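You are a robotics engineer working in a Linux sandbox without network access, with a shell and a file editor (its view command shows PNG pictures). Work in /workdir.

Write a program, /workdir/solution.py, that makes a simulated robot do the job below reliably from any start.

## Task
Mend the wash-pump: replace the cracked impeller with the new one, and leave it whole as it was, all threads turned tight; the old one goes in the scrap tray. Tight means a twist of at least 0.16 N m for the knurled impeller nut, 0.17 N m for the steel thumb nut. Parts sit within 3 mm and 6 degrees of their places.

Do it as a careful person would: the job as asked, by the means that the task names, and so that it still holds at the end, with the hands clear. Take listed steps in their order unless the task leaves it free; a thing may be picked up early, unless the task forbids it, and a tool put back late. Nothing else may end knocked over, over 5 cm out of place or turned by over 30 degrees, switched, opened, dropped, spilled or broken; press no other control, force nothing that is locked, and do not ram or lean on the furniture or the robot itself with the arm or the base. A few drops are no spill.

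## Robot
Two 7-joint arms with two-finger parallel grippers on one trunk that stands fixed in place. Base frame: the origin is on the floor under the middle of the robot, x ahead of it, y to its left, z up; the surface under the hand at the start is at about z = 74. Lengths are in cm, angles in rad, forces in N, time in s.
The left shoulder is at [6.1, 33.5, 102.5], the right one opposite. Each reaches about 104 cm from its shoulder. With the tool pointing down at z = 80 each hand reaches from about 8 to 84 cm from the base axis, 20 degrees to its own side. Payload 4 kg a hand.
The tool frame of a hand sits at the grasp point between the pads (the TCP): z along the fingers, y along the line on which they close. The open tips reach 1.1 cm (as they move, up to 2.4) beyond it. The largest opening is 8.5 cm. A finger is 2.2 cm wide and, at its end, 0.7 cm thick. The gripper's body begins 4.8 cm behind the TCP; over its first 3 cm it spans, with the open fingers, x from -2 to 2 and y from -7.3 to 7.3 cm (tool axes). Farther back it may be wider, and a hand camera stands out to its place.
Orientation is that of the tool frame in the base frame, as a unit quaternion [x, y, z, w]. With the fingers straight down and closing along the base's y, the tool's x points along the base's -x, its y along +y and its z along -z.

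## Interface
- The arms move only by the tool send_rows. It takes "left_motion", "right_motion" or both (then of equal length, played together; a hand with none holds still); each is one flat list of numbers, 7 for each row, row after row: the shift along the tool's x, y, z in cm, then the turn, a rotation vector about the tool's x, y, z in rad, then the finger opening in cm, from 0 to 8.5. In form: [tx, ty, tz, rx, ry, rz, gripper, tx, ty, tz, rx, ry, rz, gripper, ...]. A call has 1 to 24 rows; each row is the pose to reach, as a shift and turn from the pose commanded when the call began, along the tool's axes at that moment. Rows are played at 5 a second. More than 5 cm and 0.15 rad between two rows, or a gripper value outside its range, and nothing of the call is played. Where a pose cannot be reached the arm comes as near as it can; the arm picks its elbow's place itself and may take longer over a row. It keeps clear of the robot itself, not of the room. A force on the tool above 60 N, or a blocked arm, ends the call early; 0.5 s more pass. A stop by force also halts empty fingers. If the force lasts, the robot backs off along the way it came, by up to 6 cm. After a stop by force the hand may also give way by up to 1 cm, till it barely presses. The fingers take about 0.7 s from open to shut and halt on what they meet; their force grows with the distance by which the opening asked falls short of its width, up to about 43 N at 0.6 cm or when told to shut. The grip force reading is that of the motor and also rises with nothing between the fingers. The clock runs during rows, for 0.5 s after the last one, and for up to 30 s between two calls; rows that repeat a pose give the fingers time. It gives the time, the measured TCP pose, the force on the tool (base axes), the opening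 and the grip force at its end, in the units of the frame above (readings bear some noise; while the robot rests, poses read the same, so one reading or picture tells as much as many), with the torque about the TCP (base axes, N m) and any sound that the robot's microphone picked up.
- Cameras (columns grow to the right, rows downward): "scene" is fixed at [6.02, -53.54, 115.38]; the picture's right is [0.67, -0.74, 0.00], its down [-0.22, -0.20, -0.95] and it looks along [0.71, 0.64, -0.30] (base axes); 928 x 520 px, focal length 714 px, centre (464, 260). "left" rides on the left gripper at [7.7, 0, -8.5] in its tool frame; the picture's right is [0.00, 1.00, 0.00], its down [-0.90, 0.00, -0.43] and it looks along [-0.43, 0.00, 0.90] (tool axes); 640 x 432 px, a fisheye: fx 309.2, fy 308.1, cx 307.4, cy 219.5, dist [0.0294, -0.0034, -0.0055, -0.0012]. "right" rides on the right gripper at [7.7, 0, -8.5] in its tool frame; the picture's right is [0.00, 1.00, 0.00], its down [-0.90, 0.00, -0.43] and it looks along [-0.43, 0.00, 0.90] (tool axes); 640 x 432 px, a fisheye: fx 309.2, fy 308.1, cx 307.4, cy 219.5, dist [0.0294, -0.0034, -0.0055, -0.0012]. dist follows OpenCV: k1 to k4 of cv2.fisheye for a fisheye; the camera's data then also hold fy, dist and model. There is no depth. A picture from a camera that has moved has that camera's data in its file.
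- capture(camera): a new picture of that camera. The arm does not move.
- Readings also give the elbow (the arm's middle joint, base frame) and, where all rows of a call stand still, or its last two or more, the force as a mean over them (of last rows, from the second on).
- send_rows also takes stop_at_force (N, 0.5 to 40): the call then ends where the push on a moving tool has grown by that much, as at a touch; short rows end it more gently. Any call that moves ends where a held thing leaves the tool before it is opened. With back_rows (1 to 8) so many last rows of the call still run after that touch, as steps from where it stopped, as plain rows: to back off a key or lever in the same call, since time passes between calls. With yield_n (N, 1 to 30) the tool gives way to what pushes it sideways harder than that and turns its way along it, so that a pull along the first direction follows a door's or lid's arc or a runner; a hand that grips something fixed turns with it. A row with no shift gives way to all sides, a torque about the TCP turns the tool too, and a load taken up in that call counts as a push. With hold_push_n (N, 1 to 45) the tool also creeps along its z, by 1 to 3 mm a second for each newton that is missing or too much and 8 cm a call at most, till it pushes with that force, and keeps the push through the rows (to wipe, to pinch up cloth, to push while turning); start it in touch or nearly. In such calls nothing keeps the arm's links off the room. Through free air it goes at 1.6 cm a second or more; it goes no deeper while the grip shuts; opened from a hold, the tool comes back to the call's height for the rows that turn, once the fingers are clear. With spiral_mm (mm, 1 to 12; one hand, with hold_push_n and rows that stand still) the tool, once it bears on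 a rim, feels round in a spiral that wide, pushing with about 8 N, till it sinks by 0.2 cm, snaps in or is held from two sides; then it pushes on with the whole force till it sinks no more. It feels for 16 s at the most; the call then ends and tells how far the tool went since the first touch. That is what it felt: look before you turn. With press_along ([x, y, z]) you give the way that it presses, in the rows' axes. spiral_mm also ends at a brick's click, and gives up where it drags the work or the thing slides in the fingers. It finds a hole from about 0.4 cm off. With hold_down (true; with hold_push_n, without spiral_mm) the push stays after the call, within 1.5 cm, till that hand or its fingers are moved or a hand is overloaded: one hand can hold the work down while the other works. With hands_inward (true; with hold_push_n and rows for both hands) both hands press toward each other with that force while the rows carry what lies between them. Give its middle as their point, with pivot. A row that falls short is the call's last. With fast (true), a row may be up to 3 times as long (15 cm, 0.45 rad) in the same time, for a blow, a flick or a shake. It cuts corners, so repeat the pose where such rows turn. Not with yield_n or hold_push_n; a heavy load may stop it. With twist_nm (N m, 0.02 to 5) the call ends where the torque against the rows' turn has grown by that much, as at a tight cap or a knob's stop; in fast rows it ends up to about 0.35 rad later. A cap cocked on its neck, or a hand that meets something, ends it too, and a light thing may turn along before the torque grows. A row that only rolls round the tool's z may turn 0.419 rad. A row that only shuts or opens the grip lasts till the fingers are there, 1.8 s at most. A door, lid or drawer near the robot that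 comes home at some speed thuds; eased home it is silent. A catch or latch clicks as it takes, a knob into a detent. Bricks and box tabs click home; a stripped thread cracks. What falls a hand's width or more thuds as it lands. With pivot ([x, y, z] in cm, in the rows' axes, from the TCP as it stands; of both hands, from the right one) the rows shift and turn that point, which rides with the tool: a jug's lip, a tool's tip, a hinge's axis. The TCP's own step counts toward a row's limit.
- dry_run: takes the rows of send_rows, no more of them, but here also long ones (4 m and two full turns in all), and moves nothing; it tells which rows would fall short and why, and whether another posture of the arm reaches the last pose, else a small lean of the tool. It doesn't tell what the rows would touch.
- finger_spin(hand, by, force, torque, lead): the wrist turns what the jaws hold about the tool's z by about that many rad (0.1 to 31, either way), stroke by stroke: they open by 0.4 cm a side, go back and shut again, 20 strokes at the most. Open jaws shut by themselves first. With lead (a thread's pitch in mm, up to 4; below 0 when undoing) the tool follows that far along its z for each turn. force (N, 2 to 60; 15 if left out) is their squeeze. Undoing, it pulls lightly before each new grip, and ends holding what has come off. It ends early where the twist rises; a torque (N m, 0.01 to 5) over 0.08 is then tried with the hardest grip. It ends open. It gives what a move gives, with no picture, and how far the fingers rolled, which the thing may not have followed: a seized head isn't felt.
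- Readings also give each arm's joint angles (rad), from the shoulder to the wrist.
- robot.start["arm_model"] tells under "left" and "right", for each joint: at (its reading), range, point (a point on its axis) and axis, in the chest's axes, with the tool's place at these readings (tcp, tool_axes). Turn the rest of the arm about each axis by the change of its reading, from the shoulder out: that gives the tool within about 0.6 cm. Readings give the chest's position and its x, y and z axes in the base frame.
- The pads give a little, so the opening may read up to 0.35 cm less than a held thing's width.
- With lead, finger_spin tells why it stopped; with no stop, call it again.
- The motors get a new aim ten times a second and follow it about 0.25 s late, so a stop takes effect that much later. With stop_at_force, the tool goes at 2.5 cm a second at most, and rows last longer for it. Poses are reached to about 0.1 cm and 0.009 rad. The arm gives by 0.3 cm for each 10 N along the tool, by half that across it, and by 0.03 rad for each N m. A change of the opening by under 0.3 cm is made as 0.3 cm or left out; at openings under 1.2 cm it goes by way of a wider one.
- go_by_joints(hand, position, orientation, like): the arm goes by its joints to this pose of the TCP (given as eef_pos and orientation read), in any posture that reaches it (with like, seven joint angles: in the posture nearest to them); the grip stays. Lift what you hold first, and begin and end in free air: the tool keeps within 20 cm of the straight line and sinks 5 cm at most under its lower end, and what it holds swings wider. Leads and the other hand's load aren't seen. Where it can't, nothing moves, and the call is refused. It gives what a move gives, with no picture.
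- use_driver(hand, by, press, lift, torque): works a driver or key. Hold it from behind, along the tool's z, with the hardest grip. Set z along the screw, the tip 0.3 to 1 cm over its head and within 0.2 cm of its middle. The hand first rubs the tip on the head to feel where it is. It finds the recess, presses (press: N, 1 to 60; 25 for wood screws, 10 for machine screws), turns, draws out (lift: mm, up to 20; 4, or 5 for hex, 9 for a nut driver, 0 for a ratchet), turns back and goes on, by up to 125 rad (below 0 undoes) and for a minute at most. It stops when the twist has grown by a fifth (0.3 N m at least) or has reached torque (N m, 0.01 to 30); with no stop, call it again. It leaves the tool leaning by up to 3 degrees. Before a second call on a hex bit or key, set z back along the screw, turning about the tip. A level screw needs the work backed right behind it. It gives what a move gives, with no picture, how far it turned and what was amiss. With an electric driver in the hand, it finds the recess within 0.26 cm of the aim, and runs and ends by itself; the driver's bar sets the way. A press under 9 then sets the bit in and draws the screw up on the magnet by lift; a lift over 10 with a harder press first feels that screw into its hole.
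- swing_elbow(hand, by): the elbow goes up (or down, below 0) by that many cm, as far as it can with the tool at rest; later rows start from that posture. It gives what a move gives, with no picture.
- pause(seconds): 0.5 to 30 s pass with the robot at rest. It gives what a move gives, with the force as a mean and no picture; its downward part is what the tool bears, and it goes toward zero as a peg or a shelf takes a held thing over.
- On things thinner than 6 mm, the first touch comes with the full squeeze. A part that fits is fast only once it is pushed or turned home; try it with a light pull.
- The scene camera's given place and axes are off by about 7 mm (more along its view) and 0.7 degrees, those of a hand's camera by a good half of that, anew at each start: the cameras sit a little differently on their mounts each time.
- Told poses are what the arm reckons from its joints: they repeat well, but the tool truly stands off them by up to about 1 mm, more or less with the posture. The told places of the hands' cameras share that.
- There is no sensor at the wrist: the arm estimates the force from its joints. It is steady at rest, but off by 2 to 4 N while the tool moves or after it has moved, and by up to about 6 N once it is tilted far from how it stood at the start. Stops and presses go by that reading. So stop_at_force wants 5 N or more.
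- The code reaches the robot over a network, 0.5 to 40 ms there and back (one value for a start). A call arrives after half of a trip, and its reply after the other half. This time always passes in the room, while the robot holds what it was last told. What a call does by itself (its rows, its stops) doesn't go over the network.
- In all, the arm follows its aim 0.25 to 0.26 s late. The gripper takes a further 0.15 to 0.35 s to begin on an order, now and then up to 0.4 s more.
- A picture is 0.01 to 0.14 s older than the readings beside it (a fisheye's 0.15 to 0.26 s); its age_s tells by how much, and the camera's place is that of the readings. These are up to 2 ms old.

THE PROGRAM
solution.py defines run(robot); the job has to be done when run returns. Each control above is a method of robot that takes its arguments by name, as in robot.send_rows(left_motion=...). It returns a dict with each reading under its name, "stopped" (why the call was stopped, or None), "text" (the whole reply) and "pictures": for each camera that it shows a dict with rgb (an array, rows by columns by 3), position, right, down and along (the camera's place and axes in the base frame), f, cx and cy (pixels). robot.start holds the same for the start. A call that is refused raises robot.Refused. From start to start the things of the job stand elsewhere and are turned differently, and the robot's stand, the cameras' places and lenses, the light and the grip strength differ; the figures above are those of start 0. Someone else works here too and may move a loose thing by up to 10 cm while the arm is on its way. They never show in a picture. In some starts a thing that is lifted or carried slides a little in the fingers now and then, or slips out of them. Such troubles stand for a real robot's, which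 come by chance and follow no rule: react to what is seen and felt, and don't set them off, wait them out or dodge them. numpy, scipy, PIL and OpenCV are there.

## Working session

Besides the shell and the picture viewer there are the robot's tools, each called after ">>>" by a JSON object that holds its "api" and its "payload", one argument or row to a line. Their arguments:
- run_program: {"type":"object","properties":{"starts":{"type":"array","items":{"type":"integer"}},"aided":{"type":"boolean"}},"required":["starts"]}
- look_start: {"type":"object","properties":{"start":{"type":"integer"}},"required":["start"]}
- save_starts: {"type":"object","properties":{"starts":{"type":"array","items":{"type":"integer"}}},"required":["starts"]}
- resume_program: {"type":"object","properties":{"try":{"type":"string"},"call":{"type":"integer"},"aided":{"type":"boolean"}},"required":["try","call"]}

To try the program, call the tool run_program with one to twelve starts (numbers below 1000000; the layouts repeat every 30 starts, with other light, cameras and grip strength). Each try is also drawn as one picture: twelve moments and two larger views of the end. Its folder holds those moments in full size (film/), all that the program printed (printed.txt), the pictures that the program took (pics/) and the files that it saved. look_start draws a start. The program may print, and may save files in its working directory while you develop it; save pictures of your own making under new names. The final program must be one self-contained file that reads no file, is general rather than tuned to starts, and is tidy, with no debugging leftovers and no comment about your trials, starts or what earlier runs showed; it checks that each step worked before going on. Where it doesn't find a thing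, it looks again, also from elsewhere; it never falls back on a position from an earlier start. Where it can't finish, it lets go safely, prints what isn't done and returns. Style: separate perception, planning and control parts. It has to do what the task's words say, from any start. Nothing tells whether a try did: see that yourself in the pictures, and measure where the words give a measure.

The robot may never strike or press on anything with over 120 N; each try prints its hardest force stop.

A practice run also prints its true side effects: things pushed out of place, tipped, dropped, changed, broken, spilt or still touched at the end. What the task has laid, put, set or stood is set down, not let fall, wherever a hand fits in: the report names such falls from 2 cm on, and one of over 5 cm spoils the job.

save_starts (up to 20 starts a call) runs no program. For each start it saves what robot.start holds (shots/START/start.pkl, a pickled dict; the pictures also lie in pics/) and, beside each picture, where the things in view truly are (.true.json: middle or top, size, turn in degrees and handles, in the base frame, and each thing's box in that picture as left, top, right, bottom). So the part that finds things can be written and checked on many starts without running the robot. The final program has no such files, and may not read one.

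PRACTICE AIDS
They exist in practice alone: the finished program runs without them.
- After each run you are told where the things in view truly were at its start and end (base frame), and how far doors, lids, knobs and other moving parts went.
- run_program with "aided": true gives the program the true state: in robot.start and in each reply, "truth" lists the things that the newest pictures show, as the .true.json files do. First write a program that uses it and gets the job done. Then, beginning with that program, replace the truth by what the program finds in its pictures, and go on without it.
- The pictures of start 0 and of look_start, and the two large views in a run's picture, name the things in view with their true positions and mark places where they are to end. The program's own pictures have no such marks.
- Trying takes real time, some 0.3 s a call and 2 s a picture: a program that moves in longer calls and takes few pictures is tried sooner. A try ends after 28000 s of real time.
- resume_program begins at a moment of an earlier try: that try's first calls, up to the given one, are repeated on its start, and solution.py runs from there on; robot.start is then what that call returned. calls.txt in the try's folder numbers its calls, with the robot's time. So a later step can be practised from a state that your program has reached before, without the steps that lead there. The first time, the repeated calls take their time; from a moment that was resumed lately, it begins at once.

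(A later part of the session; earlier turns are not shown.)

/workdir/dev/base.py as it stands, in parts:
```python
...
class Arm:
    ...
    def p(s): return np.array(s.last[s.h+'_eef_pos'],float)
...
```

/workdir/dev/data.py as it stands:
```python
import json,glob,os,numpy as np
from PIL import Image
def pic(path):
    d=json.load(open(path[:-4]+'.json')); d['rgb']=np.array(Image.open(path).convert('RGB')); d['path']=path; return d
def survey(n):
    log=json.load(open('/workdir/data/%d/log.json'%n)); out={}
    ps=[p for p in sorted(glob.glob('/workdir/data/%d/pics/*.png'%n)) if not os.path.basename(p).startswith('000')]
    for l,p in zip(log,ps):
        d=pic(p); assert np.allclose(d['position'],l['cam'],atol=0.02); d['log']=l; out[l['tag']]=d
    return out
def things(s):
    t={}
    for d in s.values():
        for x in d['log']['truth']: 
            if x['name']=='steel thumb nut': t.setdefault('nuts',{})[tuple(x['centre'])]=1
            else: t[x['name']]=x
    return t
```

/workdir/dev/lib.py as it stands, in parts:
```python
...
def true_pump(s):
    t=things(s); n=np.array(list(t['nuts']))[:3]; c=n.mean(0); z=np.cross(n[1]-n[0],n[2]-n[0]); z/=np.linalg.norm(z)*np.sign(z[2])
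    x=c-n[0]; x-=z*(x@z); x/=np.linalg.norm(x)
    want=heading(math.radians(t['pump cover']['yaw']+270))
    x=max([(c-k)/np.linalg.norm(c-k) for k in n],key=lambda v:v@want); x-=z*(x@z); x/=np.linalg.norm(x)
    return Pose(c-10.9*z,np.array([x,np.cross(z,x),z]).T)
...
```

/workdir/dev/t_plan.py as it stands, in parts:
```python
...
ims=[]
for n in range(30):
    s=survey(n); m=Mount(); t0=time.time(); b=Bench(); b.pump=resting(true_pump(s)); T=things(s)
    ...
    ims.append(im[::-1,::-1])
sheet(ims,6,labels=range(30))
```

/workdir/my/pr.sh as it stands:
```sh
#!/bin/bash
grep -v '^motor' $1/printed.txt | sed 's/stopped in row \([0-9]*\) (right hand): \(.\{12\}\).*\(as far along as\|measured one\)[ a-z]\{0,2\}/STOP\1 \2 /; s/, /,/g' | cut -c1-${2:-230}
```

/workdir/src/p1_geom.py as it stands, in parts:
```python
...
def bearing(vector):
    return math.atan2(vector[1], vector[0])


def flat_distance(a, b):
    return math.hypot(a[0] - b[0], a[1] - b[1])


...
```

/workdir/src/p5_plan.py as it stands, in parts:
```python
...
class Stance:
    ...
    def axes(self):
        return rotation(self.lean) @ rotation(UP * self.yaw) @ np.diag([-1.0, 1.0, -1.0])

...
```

```bash
cd /workdir; cut -c1-230 runs/008_start1/printed.txt | sed -e 's/the commanded pose is now the measured one//; s/stopped in row/stop/' | head -70
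```

```text
free twist t 416.5 (295) p [60.1, -15.55, 89.47] yaw -4.719 F [-0.4, -1.4, -0.1] M [0.22, 0.1, 0.14] op 3.35 gf 0.0 q7 -2.035 stop 2 (right hand): the torque grew by the amount asked; the commanded pose is now the measur
free twist t 417.9 (296) p [60.07, -15.54, 89.4] yaw -5.823 F [0.6, 0.0, -1.2] M [0.06, 0.15, 0.01] op 3.35 gf 0.1 q7 -2.67  
grip t 423.5 (303) p [60.13, -15.45, 87.05] yaw -5.298 F [1.8, -0.1, -0.6] M [0.02, -0.07, 0.22] op 2.32 gf 24.6 q7 -2.197  knut[60.1, -15.5, 85.1]-83/0
loosen t 424.3 (305) p [60.11, -15.48, 87.05] yaw -5.204 F [0.5, 0.1, 0.4] M [-0.04, 0.21, 0.07] op 2.32 gf 24.2 q7 -2.115  motor[60.1, -15.5, 80.0]-83/0 knut[60.1, -15.5, 85.1]-80/0 cracked impeller[60.1, -15.5, 82.8]-83/0
loosen t 425.0 (307) p [60.11, -15.48, 87.05] yaw -5.099 F [0.9, -0.7, -0.2] M [0.07, 0.15, 0.07] op 2.32 gf 24.1 q7 -2.026  motor[60.1, -15.5, 80.0]-83/0 knut[60.1, -15.5, 85.1]-74/0 cracked impeller[60.1, -15.5, 82.8]-83/0
loosen t 425.7 (310) p [60.12, -15.48, 87.05] yaw -4.999 F [1.3, 0.4, -0.8] M [0.0, 0.07, 0.1] op 2.32 gf 24.3 q7 -1.939  motor[60.1, -15.5, 80.0]-83/0 knut[60.1, -15.5, 85.1]-68/0 cracked impeller[60.1, -15.5, 82.8]-83/0
loosen t 426.5 (312) p [60.12, -15.48, 87.05] yaw -4.897 F [1.0, 0.1, 0.7] M [-0.12, -0.03, 0.26] op 2.28 gf 24.3 q7 -1.852  motor[60.1, -15.5, 80.0]-83/0 knut[60.1, -15.5, 85.1]-63/0 cracked impeller[60.1, -15.5, 82.8]-83/0
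spin t 434.3 (337) p [60.07, -15.47, 87.19] yaw 0.104 F [-0.1, -0.1, 1.6] M [0.09, 0.2, 0.18] op 2.28 gf 24.0 q7 2.262  motor[60.1, -15.5, 80.0]-83/0 knut[60.1, -15.5, 85.2]-137/0 cracked impeller[60.1, -15.5, 82.8]-83/0
spin t 445.8 (356) p [60.05, -15.45, 87.23] yaw 0.104 F [-0.8, 1.6, 1.0] M [0.12, 0.2, 0.05] op 2.4 gf 24.3 q7 2.351  knut[60.1, -15.5, 85.4]173/0 cracked impeller[60.1, -15.5, 82.8]-83/0
spin t 457.1 (374) p [60.04, -15.47, 87.31] yaw 0.102 F [-1.1, 0.6, 1.7] M [0.09, 0.13, -0.09] op 2.36 gf 24.3 q7 2.3  knut[60.1, -15.5, 85.5]121/0 cracked impeller[60.1, -15.5, 82.8]-83/0
spin t 468.4 (391) p [60.06, -15.47, 87.42] yaw 0.100 F [-1.1, 0.8, 2.0] M [-0.03, 0.06, 0.05] op 2.32 gf 24.4 q7 2.299  knut[60.1, -15.5, 85.6]72/0 cracked impeller[60.1, -15.5, 82.8]-83/0
spin t 480.1 (410) p [60.06, -15.45, 87.51] yaw 0.102 F [-0.4, 0.4, 1.3] M [0.13, 0.22, 0.05] op 2.4 gf 25.0 q7 2.304  knut[60.1, -15.5, 85.7]21/0 cracked impeller[60.1, -15.5, 82.8]-83/0
pull t 480.8 (411) p [60.06, -15.45, 87.51] yaw 0.102 F [2.0, 1.1, -6.8] M [0.05, 0.24, 0.05] op 2.4 gf 24.9 q7 2.306  knut[60.1, -15.5, 85.7]21/0
spin t 494.5 (433) p [60.08, -15.48, 87.62] yaw 0.106 F [-0.7, 2.5, 1.7] M [-0.22, 0.28, 0.09] op 2.28 gf 20.6 q7 2.311  knut[60.1, -15.5, 85.8]-30/0 cracked impeller[60.1, -15.5, 82.8]-83/0
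pull t 495.2 (435) p [60.08, -15.48, 87.62] yaw 0.102 F [1.5, 2.9, -6.2] M [-0.18, 0.28, 0.06] op 2.28 gf 21.2 q7 2.307  knut[60.1, -15.5, 85.8]-30/0
spin t 509.4 (457) p [60.07, -15.5, 87.72] yaw 0.106 F [-1.6, 2.1, 2.9] M [0.01, 0.13, 0.1] op 2.4 gf 25.3 q7 2.311  knut[60.2, -15.5, 85.9]-80/0 cracked impeller[60.1, -15.5, 82.8]-83/0
pull t 510.1 (459) p [60.05, -15.51, 87.9] yaw 0.104 F [0.3, 0.9, -0.2] M [0.06, 0.36, 0.09] op 2.4 gf 25.1 q7 2.309  knut[60.2, -15.5, 86.1]-80/0
spin t 522.0 (477) p [60.1, -15.52, 87.74] yaw 0.102 F [-1.6, 1.2, -1.3] M [-0.06, -0.05, 0.08] op 2.36 gf 24.8 q7 2.307  knut[60.2, -15.5, 86.0]-130/0 cracked impeller[60.2, -15.5, 82.8]-83/0
pull t 522.9 (479) p [60.09, -15.52, 88.12] yaw 0.100 F [-1.5, -0.5, -1.6] M [0.01, -0.28, 0.05] op 2.36 gf 25.3 q7 2.309  knut[60.2, -15.6, 86.3]-130/0
off t 524.3 (481) p [60.11, -15.54, 90.16] yaw 0.100 F [-0.6, -0.1, -1.2] M [0.05, -0.06, -0.11] op 2.36 gf 25.0 q7 2.327  knut[60.2, -15.6, 88.4]-130/0
down t 532.1 (494) p [70.11, -6.46, 76.41] yaw -1.565 F [0.1, 0.2, 1.6] M [-0.07, 0.14, 0.07] op 2.36 gf 25.1 q7 0.909 stop 8 (right hand): the force on the tool changed by as much as was asked; the commanded pose now li
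motor[60.1, -15.5, 80.0]-83/0 new impeller[60.4, -30.4, 74.9]-86/0 thrust collar[60.2, -15.5, 84.1]-83/0 ring[69.1, -30.5, 75.0]-83/0 cover[62.3, 7.2, 76.6]-83/0 knut[70.0, -6.6, 74.6]134/0 tn[56.1, -1.5, 74.7]114/0 tn[61.2, -1.6,
collar t 547.0 (508) p [60.15, -15.49, 86.18] yaw -0.008 F [0.6, -0.5, -0.2] M [0.04, 0.02, 0.08] op 2.16 gf 26.8 q7 2.213  thrust collar[60.2, -15.5, 84.1]-83/0
off t 548.8 (512) p [60.14, -15.53, 89.17] yaw -0.008 F [-0.5, 0.1, -0.6] M [-0.09, 0.06, 0.04] op 2.16 gf 26.9 q7 2.238  thrust collar[60.1, -15.6, 87.1]-83/0
down t 556.8 (526) p [73.01, -11.46, 76.45] yaw -1.574 F [-0.9, 0.5, 1.0] M [-0.07, -0.06, 0.08] op 2.16 gf 27.0 q7 1.025 stop 8 (right hand): the force on the tool changed by as much as was asked; the commanded pose now
motor[60.1, -15.5, 80.0]-83/0 new impeller[60.4, -30.4, 74.9]-86/0 thrust collar[73.1, -11.5, 74.4]-173/0 ring[69.1, -30.5, 75.0]-83/0 cover[62.3, 7.2, 76.6]-83/0 knut[70.0, -6.6, 74.6]134/0 tn[56.1, -1.5, 74.7]114/0 tn[61.2, -1.6
vanes t 571.6 (545) p [60.17, -15.52, 85.33] yaw -0.006 F [-0.3, 0.6, -0.3] M [-0.15, 0.07, 0.07] op 2.4 gf 0.3 q7 2.229 stop 9 (right hand): the force on the tool changed by as much as was asked; the commanded pose now 
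hub t 573.4 (547) p [60.19, -15.49, 85.58] yaw -0.006 F [-0.6, -0.1, 0.4] M [0.02, 0.04, 0.0] op 1.76 gf 37.6 q7 2.229  cracked impeller[60.2, -15.6, 82.8]-83/0
off t 575.8 (552) p [60.19, -15.53, 90.02] yaw -0.004 F [0.6, 0.6, -0.3] M [-0.02, 0.17, 0.19] op 1.76 gf 37.5 q7 2.269  cracked impeller[60.2, -15.6, 87.3]-83/0
down t 582.3 (562) p [62.27, -39.49, 77.66] yaw 0.006 F [-0.3, 0.1, 0.1] M [0.07, 0.01, 0.15] op 1.76 gf 37.2 q7 2.599 stop 8 (right hand): the force on the tool changed by as much as was asked; the commanded pose now li
motor[60.2, -15.5, 80.0]-83/0 new impeller[60.4, -30.4, 74.9]-86/0 thrust collar[73.1, -11.5, 74.4]-173/0 ring[69.1, -30.5, 75.0]-83/0 cover[62.3, 7.2, 76.6]-83/0 tn[56.1, -1.5, 74.7]114/0 tn[61.2, -1.6, 74.7]113/0 tn[66.2, -1.6, 
vanes t 611.6 (593) p [60.37, -30.43, 77.46] yaw -0.002 F [-0.6, 1.6, 0.1] M [-0.22, 0.07, 0.1] op 2.36 gf 0.1 q7 2.386 stop 20 (right hand): the force on the tool changed by as much as was asked; the commanded pose now 
hub t 613.6 (596) p [60.37, -30.44, 77.66] yaw -0.002 F [0.1, 0.2, -1.2] M [-0.04, 0.13, 0.01] op 1.8 gf 40.2 q7 2.386  new impeller[60.4, -30.5, 74.9]-86/0
over t 618.7 (605) p [60.06, -15.45, 90.15] yaw -0.002 F [0.7, 0.6, -1.4] M [-0.01, 0.21, 0.13] op 1.8 gf 40.5 q7 2.276  new impeller[60.1, -15.5, 87.4]-86/0
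on t 626.8 (616) p [60.08, -15.48, 85.57] yaw -0.002 F [-0.9, 0.3, 1.2] M [0.05, -0.16, 0.15] op 1.8 gf 41.0 q7 2.244 stop 14 (right hand): the force on the tool changed by as much as was asked; the commanded pose now li
let go t 627.9 (619) p [60.08, -15.48, 85.57] yaw -0.002 F [-0.9, 0.1, 0.9] M [0.04, -0.15, 0.15] op 2.36 gf 0.0 q7 2.244  new impeller[60.1, -15.5, 82.8]-86/0
 t 629.1 (622) p [60.07, -15.5, 91.6] yaw -0.002 F [-0.1, -0.4, 0.5] M [0.02, 0.13, 0.07] op 2.36 gf 0.1 q7 2.297  new impeller[60.1, -15.5, 82.8]-86/0
collar t 640.2 (633) p [73.05, -11.42, 76.46] yaw -1.504 F [-0.1, -0.4, -0.7] M [0.06, 0.14, 0.17] op 1.48 gf 0.0 q7 1.122  thrust collar[73.5, -11.8, 75.0]-86/90
over t 647.3 (641) p [60.12, -15.46, 88.95] yaw 0.064 F [-0.3, 0.1, 0.7] M [-0.05, 0.09, 0.19] op 1.48 gf 0.1 q7 2.356  thrust collar[73.4, -11.8, 75.0]-86/90
on t 653.2 (648) p [60.12, -15.47, 86.04] yaw 0.064 F [-1.4, -0.6, 1.2] M [0.05, -0.07, 0.18] op 1.48 gf 0.0 q7 2.328 stop 2 (right hand): the force on the tool changed by as much as was asked; the commanded pose now lie
let go t 654.5 (649) p [60.12, -15.47, 86.04] yaw 0.064 F [-1.1, -0.3, 0.2] M [0.05, -0.08, 0.18] op 3.28 gf 0.1 q7 2.328  new impeller[60.1, -15.5, 82.8]-86/0
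knut t 665.9 (662) p [70.02, -6.66, 76.56] yaw -1.569 F [-0.2, 0.6, 1.4] M [-0.09, 0.08, 0.15] op 2.36 gf 25.1 q7 0.942  knut[70.1, -6.6, 74.7]134/0
over t 672.0 (673) p [60.11, -15.52, 88.94] yaw 0.102 F [-1.7, -0.1, -1.1] M [-0.03, -0.3, 0.02] op 2.36 gf 25.2 q7 2.402  knut[60.0, -15.6, 87.0]-131/0
on t 674.7 (678) p [60.23, -15.46, 87.8] yaw 0.102 F [2.9, 0.9, 1.5] M [-0.03, 0.01, 0.04] op 2.32 gf 24.5 q7 2.391 stop 11 (right hand): the force on the tool changed by as much as was asked; the commanded pose now lies
screw t 678.5 (689) p [60.05, -15.47, 87.74] yaw -2.690 F [0.8, -1.4, -0.6] M [0.11, 0.36, 0.1] op 2.32 gf 23.8 q7 0.251 stop 8 (right hand): the torque grew by the amount asked; the commanded pose is now the measured on
tighten t 680.3 (692) p [60.04, -15.47, 87.74] yaw -2.765 F [-1.1, 0.0, 1.0] M [0.19, 0.16, 0.14] op 2.32 gf 24.5 q7 0.187  motor[60.1, -15.5, 80.0]-83/0 knut[60.1, -15.5, 85.8]61/0
tighten t 682.0 (696) p [60.04, -15.47, 87.74] yaw -2.848 F [0.7, -0.8, -1.6] M [0.31, 0.3, 0.07] op 2.32 gf 24.0 q7 0.115  motor[60.1, -15.5, 80.0]-83/0 knut[60.1, -15.5, 85.8]56/0
tighten t 683.8 (700) p [60.04, -15.46, 87.74] yaw -2.923 F [0.4, -0.5, -0.7] M [0.25, 0.2, 0.18] op 2.32 gf 23.4 q7 0.052  motor[60.1, -15.5, 80.0]-83/0 knut[60.1, -15.5, 85.8]51/0
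tighten t 685.5 (704) p [60.04, -15.44, 87.74] yaw -3.008 F [-0.1, -0.1, -0.4] M [0.08, 0.24, 0.17] op 2.32 gf 24.1 q7 -0.028  motor[60.1, -15.5, 80.0]-83/0 knut[60.1, -15.5, 85.8]46/0
tighten t 687.3 (709) p [60.05, -15.42, 87.74] yaw -3.080 F [0.6, 1.0, -0.5] M [-0.13, 0.29, 0.12] op 2.32 gf 23.9 q7 -0.096  motor[60.1, -15.5, 80.0]-83/0 knut[60.1, -15.5, 85.8]42/0
open t 689.2 (711) p [60.04, -15.43, 87.75] yaw -3.090 F [0.8, 0.4, -0.5] M [0.02, 0.34, 0.04] op 3.32 gf 0.0 q7 -0.101  knut[60.1, -15.5, 85.8]41/0
```

```bash
cd /workdir; cut -c1-260 runs/009_start1/printed.txt | sed -e 's/the commanded pose is now the measured one//; s/stopped in row/stop/; s/(right hand)//; s/motor\[/m[/' | sed -n '1,52p' | cut -c1-200; cat runs/009_start1/calls.txt | sed -n '200,206p' | cut -c1-300
```

```text
collar t 640.6 (338) p [73.12, -11.5, 76.43] yaw -1.568 F [-0.6, -0.7, -0.4] M [0.12, 0.13, 0.03] op 2.16 gf 25.7 q7 1.07  thrust collar[73.2, -11.5, 74.4]-172/0
over t 647.6 (349) p [60.17, -15.49, 88.83] yaw 0.000 F [0.0, 0.4, -1.1] M [-0.04, 0.16, 0.03] op 2.16 gf 25.8 q7 2.292  thrust collar[60.1, -15.5, 86.8]-82/0
try 0.15 0 t 650.6 (353) p [60.29, -15.53, 88.53] yaw 0.000 F [0.1, -0.4, 0.5] M [0.06, 0.14, 0.17] op 2.16 gf 25.7 q7 2.293  thrust collar[60.2, -15.6, 86.5]-82/0
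   -> t 652.5 (355) p [60.27, -15.51, 87.54] yaw 0.000 F [0.1, -0.3, 0.5] M [0.14, 0.2, 0.16] op 2.16 gf 25.6 q7 2.286  thrust collar[60.2, -15.6, 85.5]-82/1
try 0 0.25 t 656.1 (359) p [60.15, -15.27, 88.69] yaw 0.000 F [0.8, 0.0, -1.3] M [0.03, 0.23, 0.13] op 2.16 gf 25.5 q7 2.29  thrust collar[60.0, -15.3, 86.6]-82/0
   -> t 658.3 (362) p [60.2, -15.35, 87.57] yaw -0.002 F [1.6, -2.6, 1.1] M [-0.03, 0.21, 0.14] op 2.16 gf 25.4 q7 2.283  thrust collar[60.1, -15.4, 85.5]-82/0
on t 666.7 (373) p [60.16, -15.44, 86.15] yaw 0.000 F [0.4, 0.2, 0.3] M [-0.01, 0.11, 0.14] op 2.16 gf 25.3 q7 2.269 stop 20 : the force on the tool changed by as much as was asked; the commanded pose
let go t 667.8 (375) p [60.16, -15.44, 86.15] yaw 0.000 F [-0.1, 0.2, -0.1] M [-0.03, 0.13, 0.14] op 3.28 gf 0.0 q7 2.269  new impeller[60.1, -15.5, 82.8]-86/0 thrust collar[60.1, -15.5, 84.1]-82/0
knut t 680.6 (388) p [69.97, -6.71, 76.48] yaw -1.568 F [0.2, -0.2, 0.3] M [-0.1, 0.15, 0.06] op 2.36 gf 25.1 q7 0.939  knut[70.0, -6.6, 74.7]134/0
over t 687.1 (398) p [60.17, -15.56, 88.78] yaw 0.100 F [0.5, 0.9, 0.6] M [-0.15, 0.13, 0.08] op 2.36 gf 25.3 q7 2.388  knut[60.0, -15.6, 86.9]-130/1
try 0.15 0 t 690.0 (402) p [60.31, -15.49, 88.69] yaw 0.100 F [0.0, 0.1, -0.8] M [-0.01, 0.05, 0.11] op 2.36 gf 24.6 q7 2.388  knut[60.1, -15.6, 86.8]-130/1
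   -> t 692.8 (407) p [60.28, -15.44, 87.77] yaw 0.100 F [0.2, 0.6, -0.6] M [-0.1, -0.01, 0.17] op 2.36 gf 24.8 q7 2.382 stop 10 : the force on the tool changed by as much as was asked; the commanded 
try 0 0.25 t 696.5 (413) p [60.05, -15.25, 88.61] yaw 0.102 F [0.0, 0.0, 0.0] M [-0.06, 0.07, 0.03] op 2.32 gf 24.3 q7 2.382  knut[59.9, -15.3, 86.7]-132/0
   -> t 698.7 (417) p [60.08, -15.24, 88.13] yaw 0.102 F [0.1, 0.4, 1.4] M [-0.13, 0.12, 0.03] op 2.32 gf 24.1 q7 2.379 stop 8 : the force on the tool changed by as much as was asked; the commanded po
spiral t 719.9 (466) p [60.33, -15.45, 87.65] yaw 0.108 F [5.4, 1.1, 5.6] M [0.1, 0.16, 0.11] op 2.28 gf 22.5 q7 2.398 the right tool went since the first touch: [0.0, 0.0, -0.1] knut[60.1, -15.5, 85.
.1, 0.16, 0.11]
right_opening: 2.28
right_grip_force: 22.5
right_joint angles: [-0.145, 0.988, -1.019, 1.265, 0.829, 1.309, 2.398]
right_elbow: [40.41, -38.81, 126.09]
right joints allow a turn about the tool's z of: [6.283, -0.698]
the right tool went since the first touch: [0.0, 0.0, -0.1]
chest position: [0.01, 0.02, 102.49]
chest axes: [[1.0, 0.0, 0.0], [0.0, 1.0, -0.0001], [0.0, 0.0001, 1.0]]
screw t 726.3 (485) p [60.14, -15.27, 87.51] yaw -5.282 F [10.2, 6.6, 0.9] M [0.13, -0.43, 0.04] op 2.28 gf 22.4 q7 -1.791  knut[60.1, -15.5, 85.8]-86/0
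screw t 738.6 (507) p [59.66, -16.0, 87.0] yaw -5.292 F [1.7, -5.2, 0.0] M [0.12, 0.11, 0.13] op 2.36 gf 25.4 q7 -1.866  knut[59.9, -15.7, 85.7]73/0
screw t 750.6 (526) p [59.75, -15.86, 86.86] yaw -5.293 F [3.9, -3.0, -0.1] M [0.01, 0.27, 0.1] op 2.28 gf 20.7 q7 -1.869  knut[59.9, -15.7, 85.6]127/0
screw t 761.9 (543) p [59.75, -15.83, 86.71] yaw -5.291 F [3.5, -2.5, -0.4] M [0.07, -0.13, 0.02] op 2.36 gf 25.1 q7 -1.868  knut[59.9, -15.7, 85.5]178/0
screw t 773.5 (563) p [59.82, -15.75, 86.62] yaw -5.291 F [2.8, -1.9, -0.4] M [0.12, 0.0, 0.04] op 2.28 gf 23.3 q7 -1.826  knut[59.9, -15.7, 85.4]-125/0
screw t 785.1 (581) p [59.69, -15.9, 86.47] yaw -5.293 F [0.6, -3.8, -0.9] M [0.14, 0.16, 0.02] op 2.36 gf 24.8 q7 -1.868  knut[59.9, -15.7, 85.3]-76/0
creep t 792.3 (588) p [59.56, -15.55, 86.49] yaw -0.285 F [-0.8, 1.6, -0.3] M [-0.14, 0.13, 0.26] op 2.36 gf 25.4 q7 2.087  m[59.9, -15.7, 80.0]-83/0 knut[59.9, -15.7, 85.3]-98/0
creep t 793.1 (590) p [59.62, -15.42, 86.47] yaw -0.690 F [2.0, 3.4, -0.6] M [0.34, 0.09, 0.16] op 2.36 gf 25.3 q7 1.84  m[59.9, -15.7, 80.0]-83/0 knut[59.9, -15.7, 85.3]-121/0
creep t 793.9 (592) p [59.75, -15.3, 86.47] yaw -1.087 F [4.0, 6.9, -0.7] M [0.04, -0.03, 0.07] op 2.36 gf 24.9 q7 1.611  m[59.9, -15.7, 80.0]-83/0 knut[59.9, -15.7, 85.3]-144/0
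creep t 794.7 (594) p [59.88, -15.27, 86.46] yaw -1.485 F [6.8, 5.1, -0.2] M [0.26, 0.19, 0.0] op 2.36 gf 25.0 q7 1.391  m[59.9, -15.7, 80.0]-83/0 knut[59.9, -15.7, 85.3]-166/0
creep t 795.5 (596) p [59.97, -15.3, 86.45] yaw -1.882 F [8.8, 7.3, -1.0] M [0.16, 0.12, 0.22] op 2.36 gf 25.0 q7 1.162  m[59.9, -15.7, 80.0]-83/0 knut[59.9, -15.7, 85.3]172/0
creep t 796.3 (598) p [60.01, -15.46, 86.47] yaw -2.288 F [9.3, 4.4, -1.5] M [0.21, 0.04, 0.05] op 2.28 gf 22.9 q7 0.92  m[59.9, -15.7, 80.0]-83/0 knut[59.9, -15.7, 85.3]155/0
creep t 797.2 (600) p [60.03, -15.54, 86.46] yaw -2.686 F [10.2, 3.9, -0.8] M [0.02, 0.19, 0.02] op 2.28 gf 22.8 q7 0.672  m[59.9, -15.7, 80.0]-83/0 knut[59.8, -15.7, 85.3]132/0
creep t 798.0 (603) p [60.05, -15.6, 86.47] yaw -3.092 F [10.6, 2.7, -0.6] M [0.12, 0.25, 0.06] op 2.28 gf 22.6 q7 0.387  m[59.9, -15.7, 80.0]-83/0 knut[59.8, -15.7, 85.2]109/0
creep t 799.0 (606) p [59.99, -15.68, 86.45] yaw -3.487 F [8.8, 0.3, -0.6] M [0.32, -0.01, 0.03] op 2.28 gf 22.8 q7 0.031  m[59.8, -15.7, 80.0]-83/0 knut[59.8, -15.7, 85.2]87/0
creep t 799.9 (609) p [60.0, -15.75, 86.43] yaw -3.887 F [10.3, -0.4, 0.4] M [-0.01, 0.14, 0.11] op 2.28 gf 22.5 q7 -0.342  m[59.9, -15.7, 80.0]-83/0 knut[59.9, -15.7, 85.2]64/0
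creep t 800.8 (611) p [59.94, -15.8, 86.4] yaw -4.288 F [9.5, 0.3, -1.3] M [-0.06, 0.38, -0.06] op 2.28 gf 22.8 q7 -0.719  m[59.9, -15.7, 80.0]-83/0 knut[59.9, -15.7, 85.2]41/0
creep t 801.7 (614) p [59.87, -15.83, 86.39] yaw -4.687 F [6.1, -1.5, -0.2] M [-0.06, 0.16, 0.03] op 2.28 gf 22.7 q7 -1.094  m[59.9, -15.7, 80.0]-83/0 knut[59.9, -15.7, 85.2]19/0
open t 803.3 (617) p [59.88, -15.83, 86.4] yaw -4.687 F [0.5, -0.6, -0.1] M [0.07, 0.22, 0.04] op 3.28 gf 0.0 q7 -1.096  knut[59.9, -15.7, 85.2]19/0
creep t 809.2 (623) p [59.56, -15.55, 86.45] yaw -0.289 F [-0.2, 1.3, 0.8] M [0.1, -0.05, 0.09] op 2.36 gf 24.7 q7 2.073  m[59.9, -15.7, 80.0]-83/0 knut[59.9, -15.7, 85.2]-5/0
creep t 810.0 (625) p [59.62, -15.44, 86.45] yaw -0.692 F [2.3, 3.5, -0.3] M [-0.13, 0.27, 0.12] op 2.36 gf 24.6 q7 1.827  m[59.9, -15.7, 80.0]-83/0 knut[59.9, -15.7, 85.2]-28/0
creep t 810.9 (627) p [59.72, -15.37, 86.44] yaw -1.089 F [3.3, 4.9, -1.1] M [0.41, 0.06, 0.12] op 2.36 gf 25.4 q7 1.599  m[59.9, -15.7, 80.0]-83/0 knut[59.9, -15.7, 85.2]-51/0
creep t 811.7 (629) p [59.85, -15.32, 86.43] yaw -1.493 F [5.6, 5.6, -0.4] M [0.24, 0.07, 0.22] op 2.36 gf 24.8 q7 1.368  m[59.9, -15.7, 80.0]-83/0 knut[59.9, -15.7, 85.2]-74/0
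creep t 812.5 (631) p [59.95, -15.34, 86.45] yaw -1.887 F [7.7, 4.8, -0.6] M [0.28, 0.06, 0.14] op 2.36 gf 25.3 q7 1.148  m[59.9, -15.7, 80.0]-83/0 knut[59.9, -15.7, 85.2]-97/0
creep t 813.3 (633) p [60.01, -15.41, 86.46] yaw -2.288 F [7.2, 4.0, -1.0] M [0.24, -0.19, -0.01] op 2.36 gf 25.4 q7 0.909  m[59.9, -15.7, 80.0]-83/0 knut[59.8, -15.7, 85.2]-120/0
creep t 814.2 (635) p [60.01, -15.56, 86.45] yaw -2.684 F [7.4, 2.5, -1.2] M [0.2, -0.09, 0.15] op 2.36 gf 26.0 q7 0.663  m[59.9, -15.7, 80.0]-83/0 knut[59.9, -15.7, 85.1]-138/0
creep t 815.0 (637) p [59.68, -15.61, 86.46] yaw -3.090 F [2.6, 0.2, -0.4] M [0.24, -0.04, 0.07] op 2.28 gf 22.1 q7 0.382  m[59.9, -15.7, 80.0]-83/0 knut[59.9, -15.7, 85.1]-142/0
creep t 816.0 (640) p [59.58, -15.52, 86.49] yaw -3.485 F [0.5, 2.5, -0.5] M [0.31, 0.07, 0.29] op 2.36 gf 25.7 q7 0.019  m[59.9, -15.7, 80.0]-83/0 knut[59.9, -15.7, 85.1]-148/0
200 542.9 s capture
201 543.7 s send_rows
202 544.4 s send_rows
203 545.1 s send_rows
204 545.9 s send_rows
205 547.0 s send_rows
206 547.0 s capture
```

View /workdir/runs/008_start1/film.png

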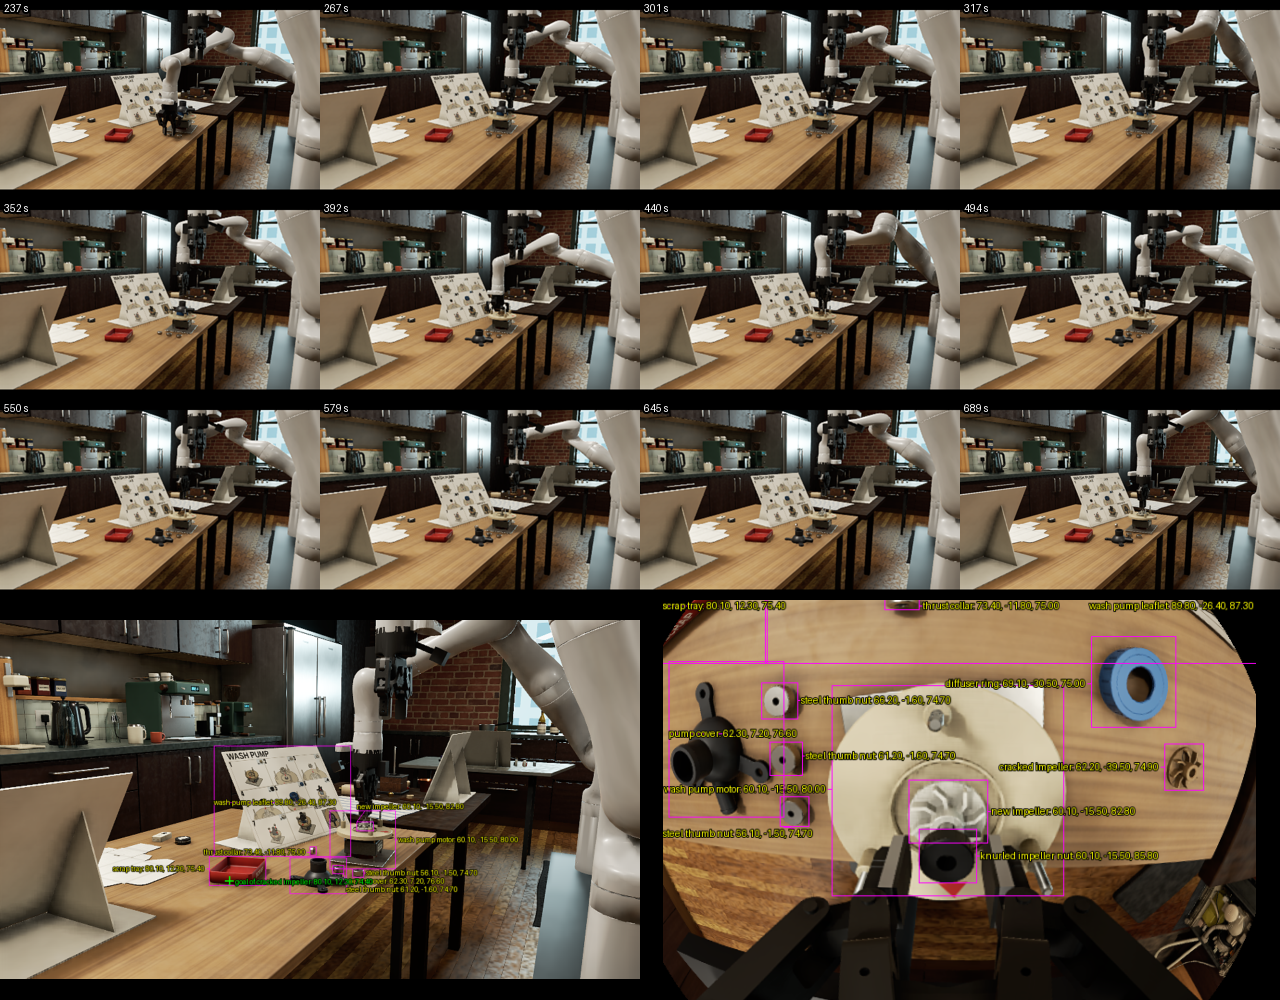

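```bash
cd /workdir; cat > dev/t_yaw.py <<'E'
exec(open('/workdir/dev/lib.py').read())
for n in range(30):
    s=survey(n); T=things(s); p=true_pump(s); i=T.get('new impeller')
    print(n,'pump',p.origin.round(1),'yaw %.0f tilt %.2f dir %.0f dist %.1f'%(math.degrees(p.yaw),p.tilt,math.degrees(bearing(p.axes[:,2])),flat_distance(p.origin,SHOULDER)),'motoryaw',T['wash pump motor']['yaw'], 'imp',None if i is None else (i['centre'],i['yaw'],i['tilt'],round(flat_distance(i['centre'],p.origin),1)),'tray',T['scrap']['top'][:2] if 'scrap' in T else None)
E
python3 dev/t_yaw.py; sed -i 's/^for n in range(30):/L=[int(a) for a in sys.argv[1:]] or range(30)\nfor n in L:/; s/sheet(ims,6,labels=range(30))/sheet([cv2.resize(np.ascontiguousarray(i),None,fx=1.3,fy=1.3) for i in ims],3,labels=L)/' dev/t_plan.py; python3 dev/t_plan.py 0 6 27 7 16 8
```

```text
0 pump [69.3 -7.3 74.9] yaw 123 tilt 0.12 dir 33 dist 68.4 motoryaw -147.0 imp ([64.1, -7.9, 74.9], -107.0, 0, 5.2) tray [65.7, 14.5]
1 pump [ 60.1 -15.5  74. ] yaw -173 tilt 0.00 dir 0 dist 57.0 motoryaw -83.0 imp ([60.4, -30.4, 74.9], -86.0, 0, 14.9) tray [80.1, 12.3]
2 pump [ 69. -22.  74.] yaw 174 tilt 0.00 dir 0 dist 64.0 motoryaw -96.0 imp ([71.1, -39.2, 74.9], -81.0, 0, 17.3) tray [74.3, 5.1]
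3 pump [ 66.  -23.9  74.9] yaw -121 tilt 0.12 dir 149 dist 60.6 motoryaw -32.0 imp None tray [70.2, 6.9]
4 pump [ 70.2 -17.2  74. ] yaw 147 tilt 0.00 dir 0 dist 66.1 motoryaw -123.0 imp ([62.8, -41.9, 74.9], -107.0, 0, 25.8) tray [74.5, 7.1]
5 pump [ 65.7 -28.3  74. ] yaw 161 tilt 0.00 dir 0 dist 59.8 motoryaw -109.0 imp ([68.2, -42.6, 74.9], -105.0, 0, 14.5) tray [66.5, 1.7]
6 pump [ 73.6 -31.9  74.3] yaw 147 tilt 0.06 dir 146 dist 67.5 motoryaw -123.0 imp ([77.7, -39.6, 74.9], -125.0, 1, 8.7) tray [76.0, -8.3]
7 pump [ 67.1 -12.5  74.9] yaw -140 tilt 0.15 dir 40 dist 64.6 motoryaw -50.0 imp ([62.6, -13.2, 74.9], -98.0, 0, 4.6) tray [62.6, 18.7]
8 pump [ 67.1 -29.7  74.8] yaw -178 tilt 0.11 dir 89 dist 61.1 motoryaw -88.0 imp ([63.4, -35.8, 76.1], -55.0, 93, 7.1) tray [70.4, -3.3]
9 pump [ 64.9 -28.4  74. ] yaw 162 tilt 0.00 dir 0 dist 59.0 motoryaw -108.0 imp ([62.0, -38.2, 74.9], -74.0, 0, 10.2) tray [66.4, 4.9]
10 pump [65.1 -8.9 74. ] yaw 142 tilt 0.00 dir 0 dist 63.9 motoryaw -128.0 imp ([58.9, -35.8, 74.9], -90.0, 0, 27.6) tray [74.5, 17.6]
11 pump [63.5  1.8 74. ] yaw -174 tilt 0.00 dir 0 dist 67.4 motoryaw -84.0 imp ([61.6, -25.4, 74.9], -92.0, 0, 27.2) tray [78.9, 11.4]
12 pump [ 70.6 -34.5  74. ] yaw -161 tilt 0.00 dir 0 dist 64.5 motoryaw -71.0 imp ([61.5, -41.2, 74.9], -86.0, 0, 11.3) tray [73.0, -4.6]
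13 pump [ 71. -11.  74.] yaw 172 tilt 0.00 dir 0 dist 68.7 motoryaw -98.0 imp ([69.6, -22.9, 74.9], -67.0, 0, 12.0) tray [70.1, 17.3]
14 pump [66.5 -6.2 74. ] yaw -177 tilt 0.00 dir 0 dist 66.3 motoryaw -86.0 imp ([72.7, -20.2, 74.9], -80.0, 0, 15.3) tray [68.7, 12.0]
15 pump [ 67.6 -14.7  74. ] yaw 146 tilt 0.00 dir 0 dist 64.3 motoryaw -124.0 imp ([60.1, -41.0, 74.9], -112.0, 0, 27.3) tray [69.5, 4.3]
16 pump [ 74.4 -24.   74. ] yaw -116 tilt 0.00 dir 0 dist 69.0 motoryaw -26.0 imp ([82.2, -36.2, 74.9], -80.0, 0, 14.5) tray [65.2, -3.4]
17 pump [65.4 -8.9 74. ] yaw 163 tilt 0.00 dir 0 dist 64.2 motoryaw -106.0 imp ([54.7, -36.7, 74.9], -101.0, 0, 29.8) tray [64.3, 12.0]
18 pump [ 66.9 -28.8  74.9] yaw -152 tilt 0.13 dir 115 dist 61.0 motoryaw -62.0 imp None tray [67.2, -1.6]
19 pump [ 75.  -25.4  74.7] yaw 154 tilt 0.11 dir 67 dist 69.4 motoryaw -116.0 imp ([71.5, -30.8, 74.9], -97.0, 0, 6.5) tray [71.9, 10.2]
20 pump [ 69.2 -42.9  75. ] yaw -148 tilt 0.16 dir 32 dist 63.8 motoryaw -58.0 imp ([67.5, -46.5, 74.9], -76.0, 0, 4.0) tray [68.5, -5.4]
21 pump [63.9 -3.5 74. ] yaw -138 tilt 0.00 dir 0 dist 65.2 motoryaw -48.0 imp ([67.4, -26.7, 74.9], -97.0, 0, 23.5) tray [62.4, 27.5]
22 pump [ 64.5 -24.5  74.3] yaw 146 tilt 0.05 dir 50 dist 59.1 motoryaw -124.0 imp ([61.3, -32.8, 74.9], -93.0, 1, 8.9) tray [69.2, 2.6]
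23 pump [68.4 -4.4 74. ] yaw -165 tilt 0.00 dir 0 dist 68.8 motoryaw -75.0 imp ([73.3, -29.6, 74.9], -93.0, 0, 25.7) tray [77.0, 14.9]
24 pump [61.9 -4.5 74. ] yaw 162 tilt 0.00 dir 0 dist 62.9 motoryaw -108.0 imp ([66.2, -21.1, 74.9], -101.0, 0, 17.1) tray [72.9, 16.2]
25 pump [69.7 -8.  74. ] yaw -139 tilt 0.00 dir 0 dist 68.6 motoryaw -49.0 imp ([79.0, -31.4, 74.9], -77.0, 0, 25.2) tray [61.7, 15.8]
26 pump [ 71.7 -21.2  74. ] yaw -164 tilt 0.00 dir 0 dist 66.7 motoryaw -75.0 imp ([78.1, -33.4, 74.9], -91.0, 0, 13.8) tray [70.4, 8.3]
27 pump [68.1 -7.7 75.2] yaw 172 tilt 0.17 dir 84 dist 67.2 motoryaw -98.0 imp None tray [62.3, 11.6]
28 pump [66.6 -5.2 74. ] yaw -165 tilt 0.00 dir 0 dist 66.8 motoryaw -75.0 imp ([65.3, -28.8, 74.9], -81.0, 0, 23.6) tray [85.6, 13.8]
29 pump [ 68.5 -11.   75. ] yaw 166 tilt 0.16 dir 166 dist 66.3 motoryaw -104.0 imp None tray [71.3, 16.5]
0 0.1 0.2 0.4 - 0.3 0.3 | 0.22x 0.28 0.27x - 0.19x 0.19x False None 1.4 0.0
6 0.2 0.3 0.3 - 0.3 0.2 | 0.31x 0.37x 0.26x - 0.61 0.59 False None 1.2 0.0
27 0.5 0.1 0.2 - 0.3 0.3 | 0.30x 0.27x - - 0.24x 0.33x False None 1.2 0.0
7 0.2 0.1 0.3 - 0.2 0.3 | 0.72x 0.26x 0.23x - 0.28x - False (array([ 66., -14.]), 2) 1.2 0.3
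16 0.2 0.1 0.3 - 0.3 0.3 | 0.76 0.75x 0.72 0.21x 0.82 0.79 False (array([ 68., -25.]), 7) 1.2 0.3
8 0.1 0.2 0.1 - 0.2 0.2 | 0.27x 0.29x 0.20x - 0.31x - False (array([ 64., -20.]), 10) 1.1 0.2
```

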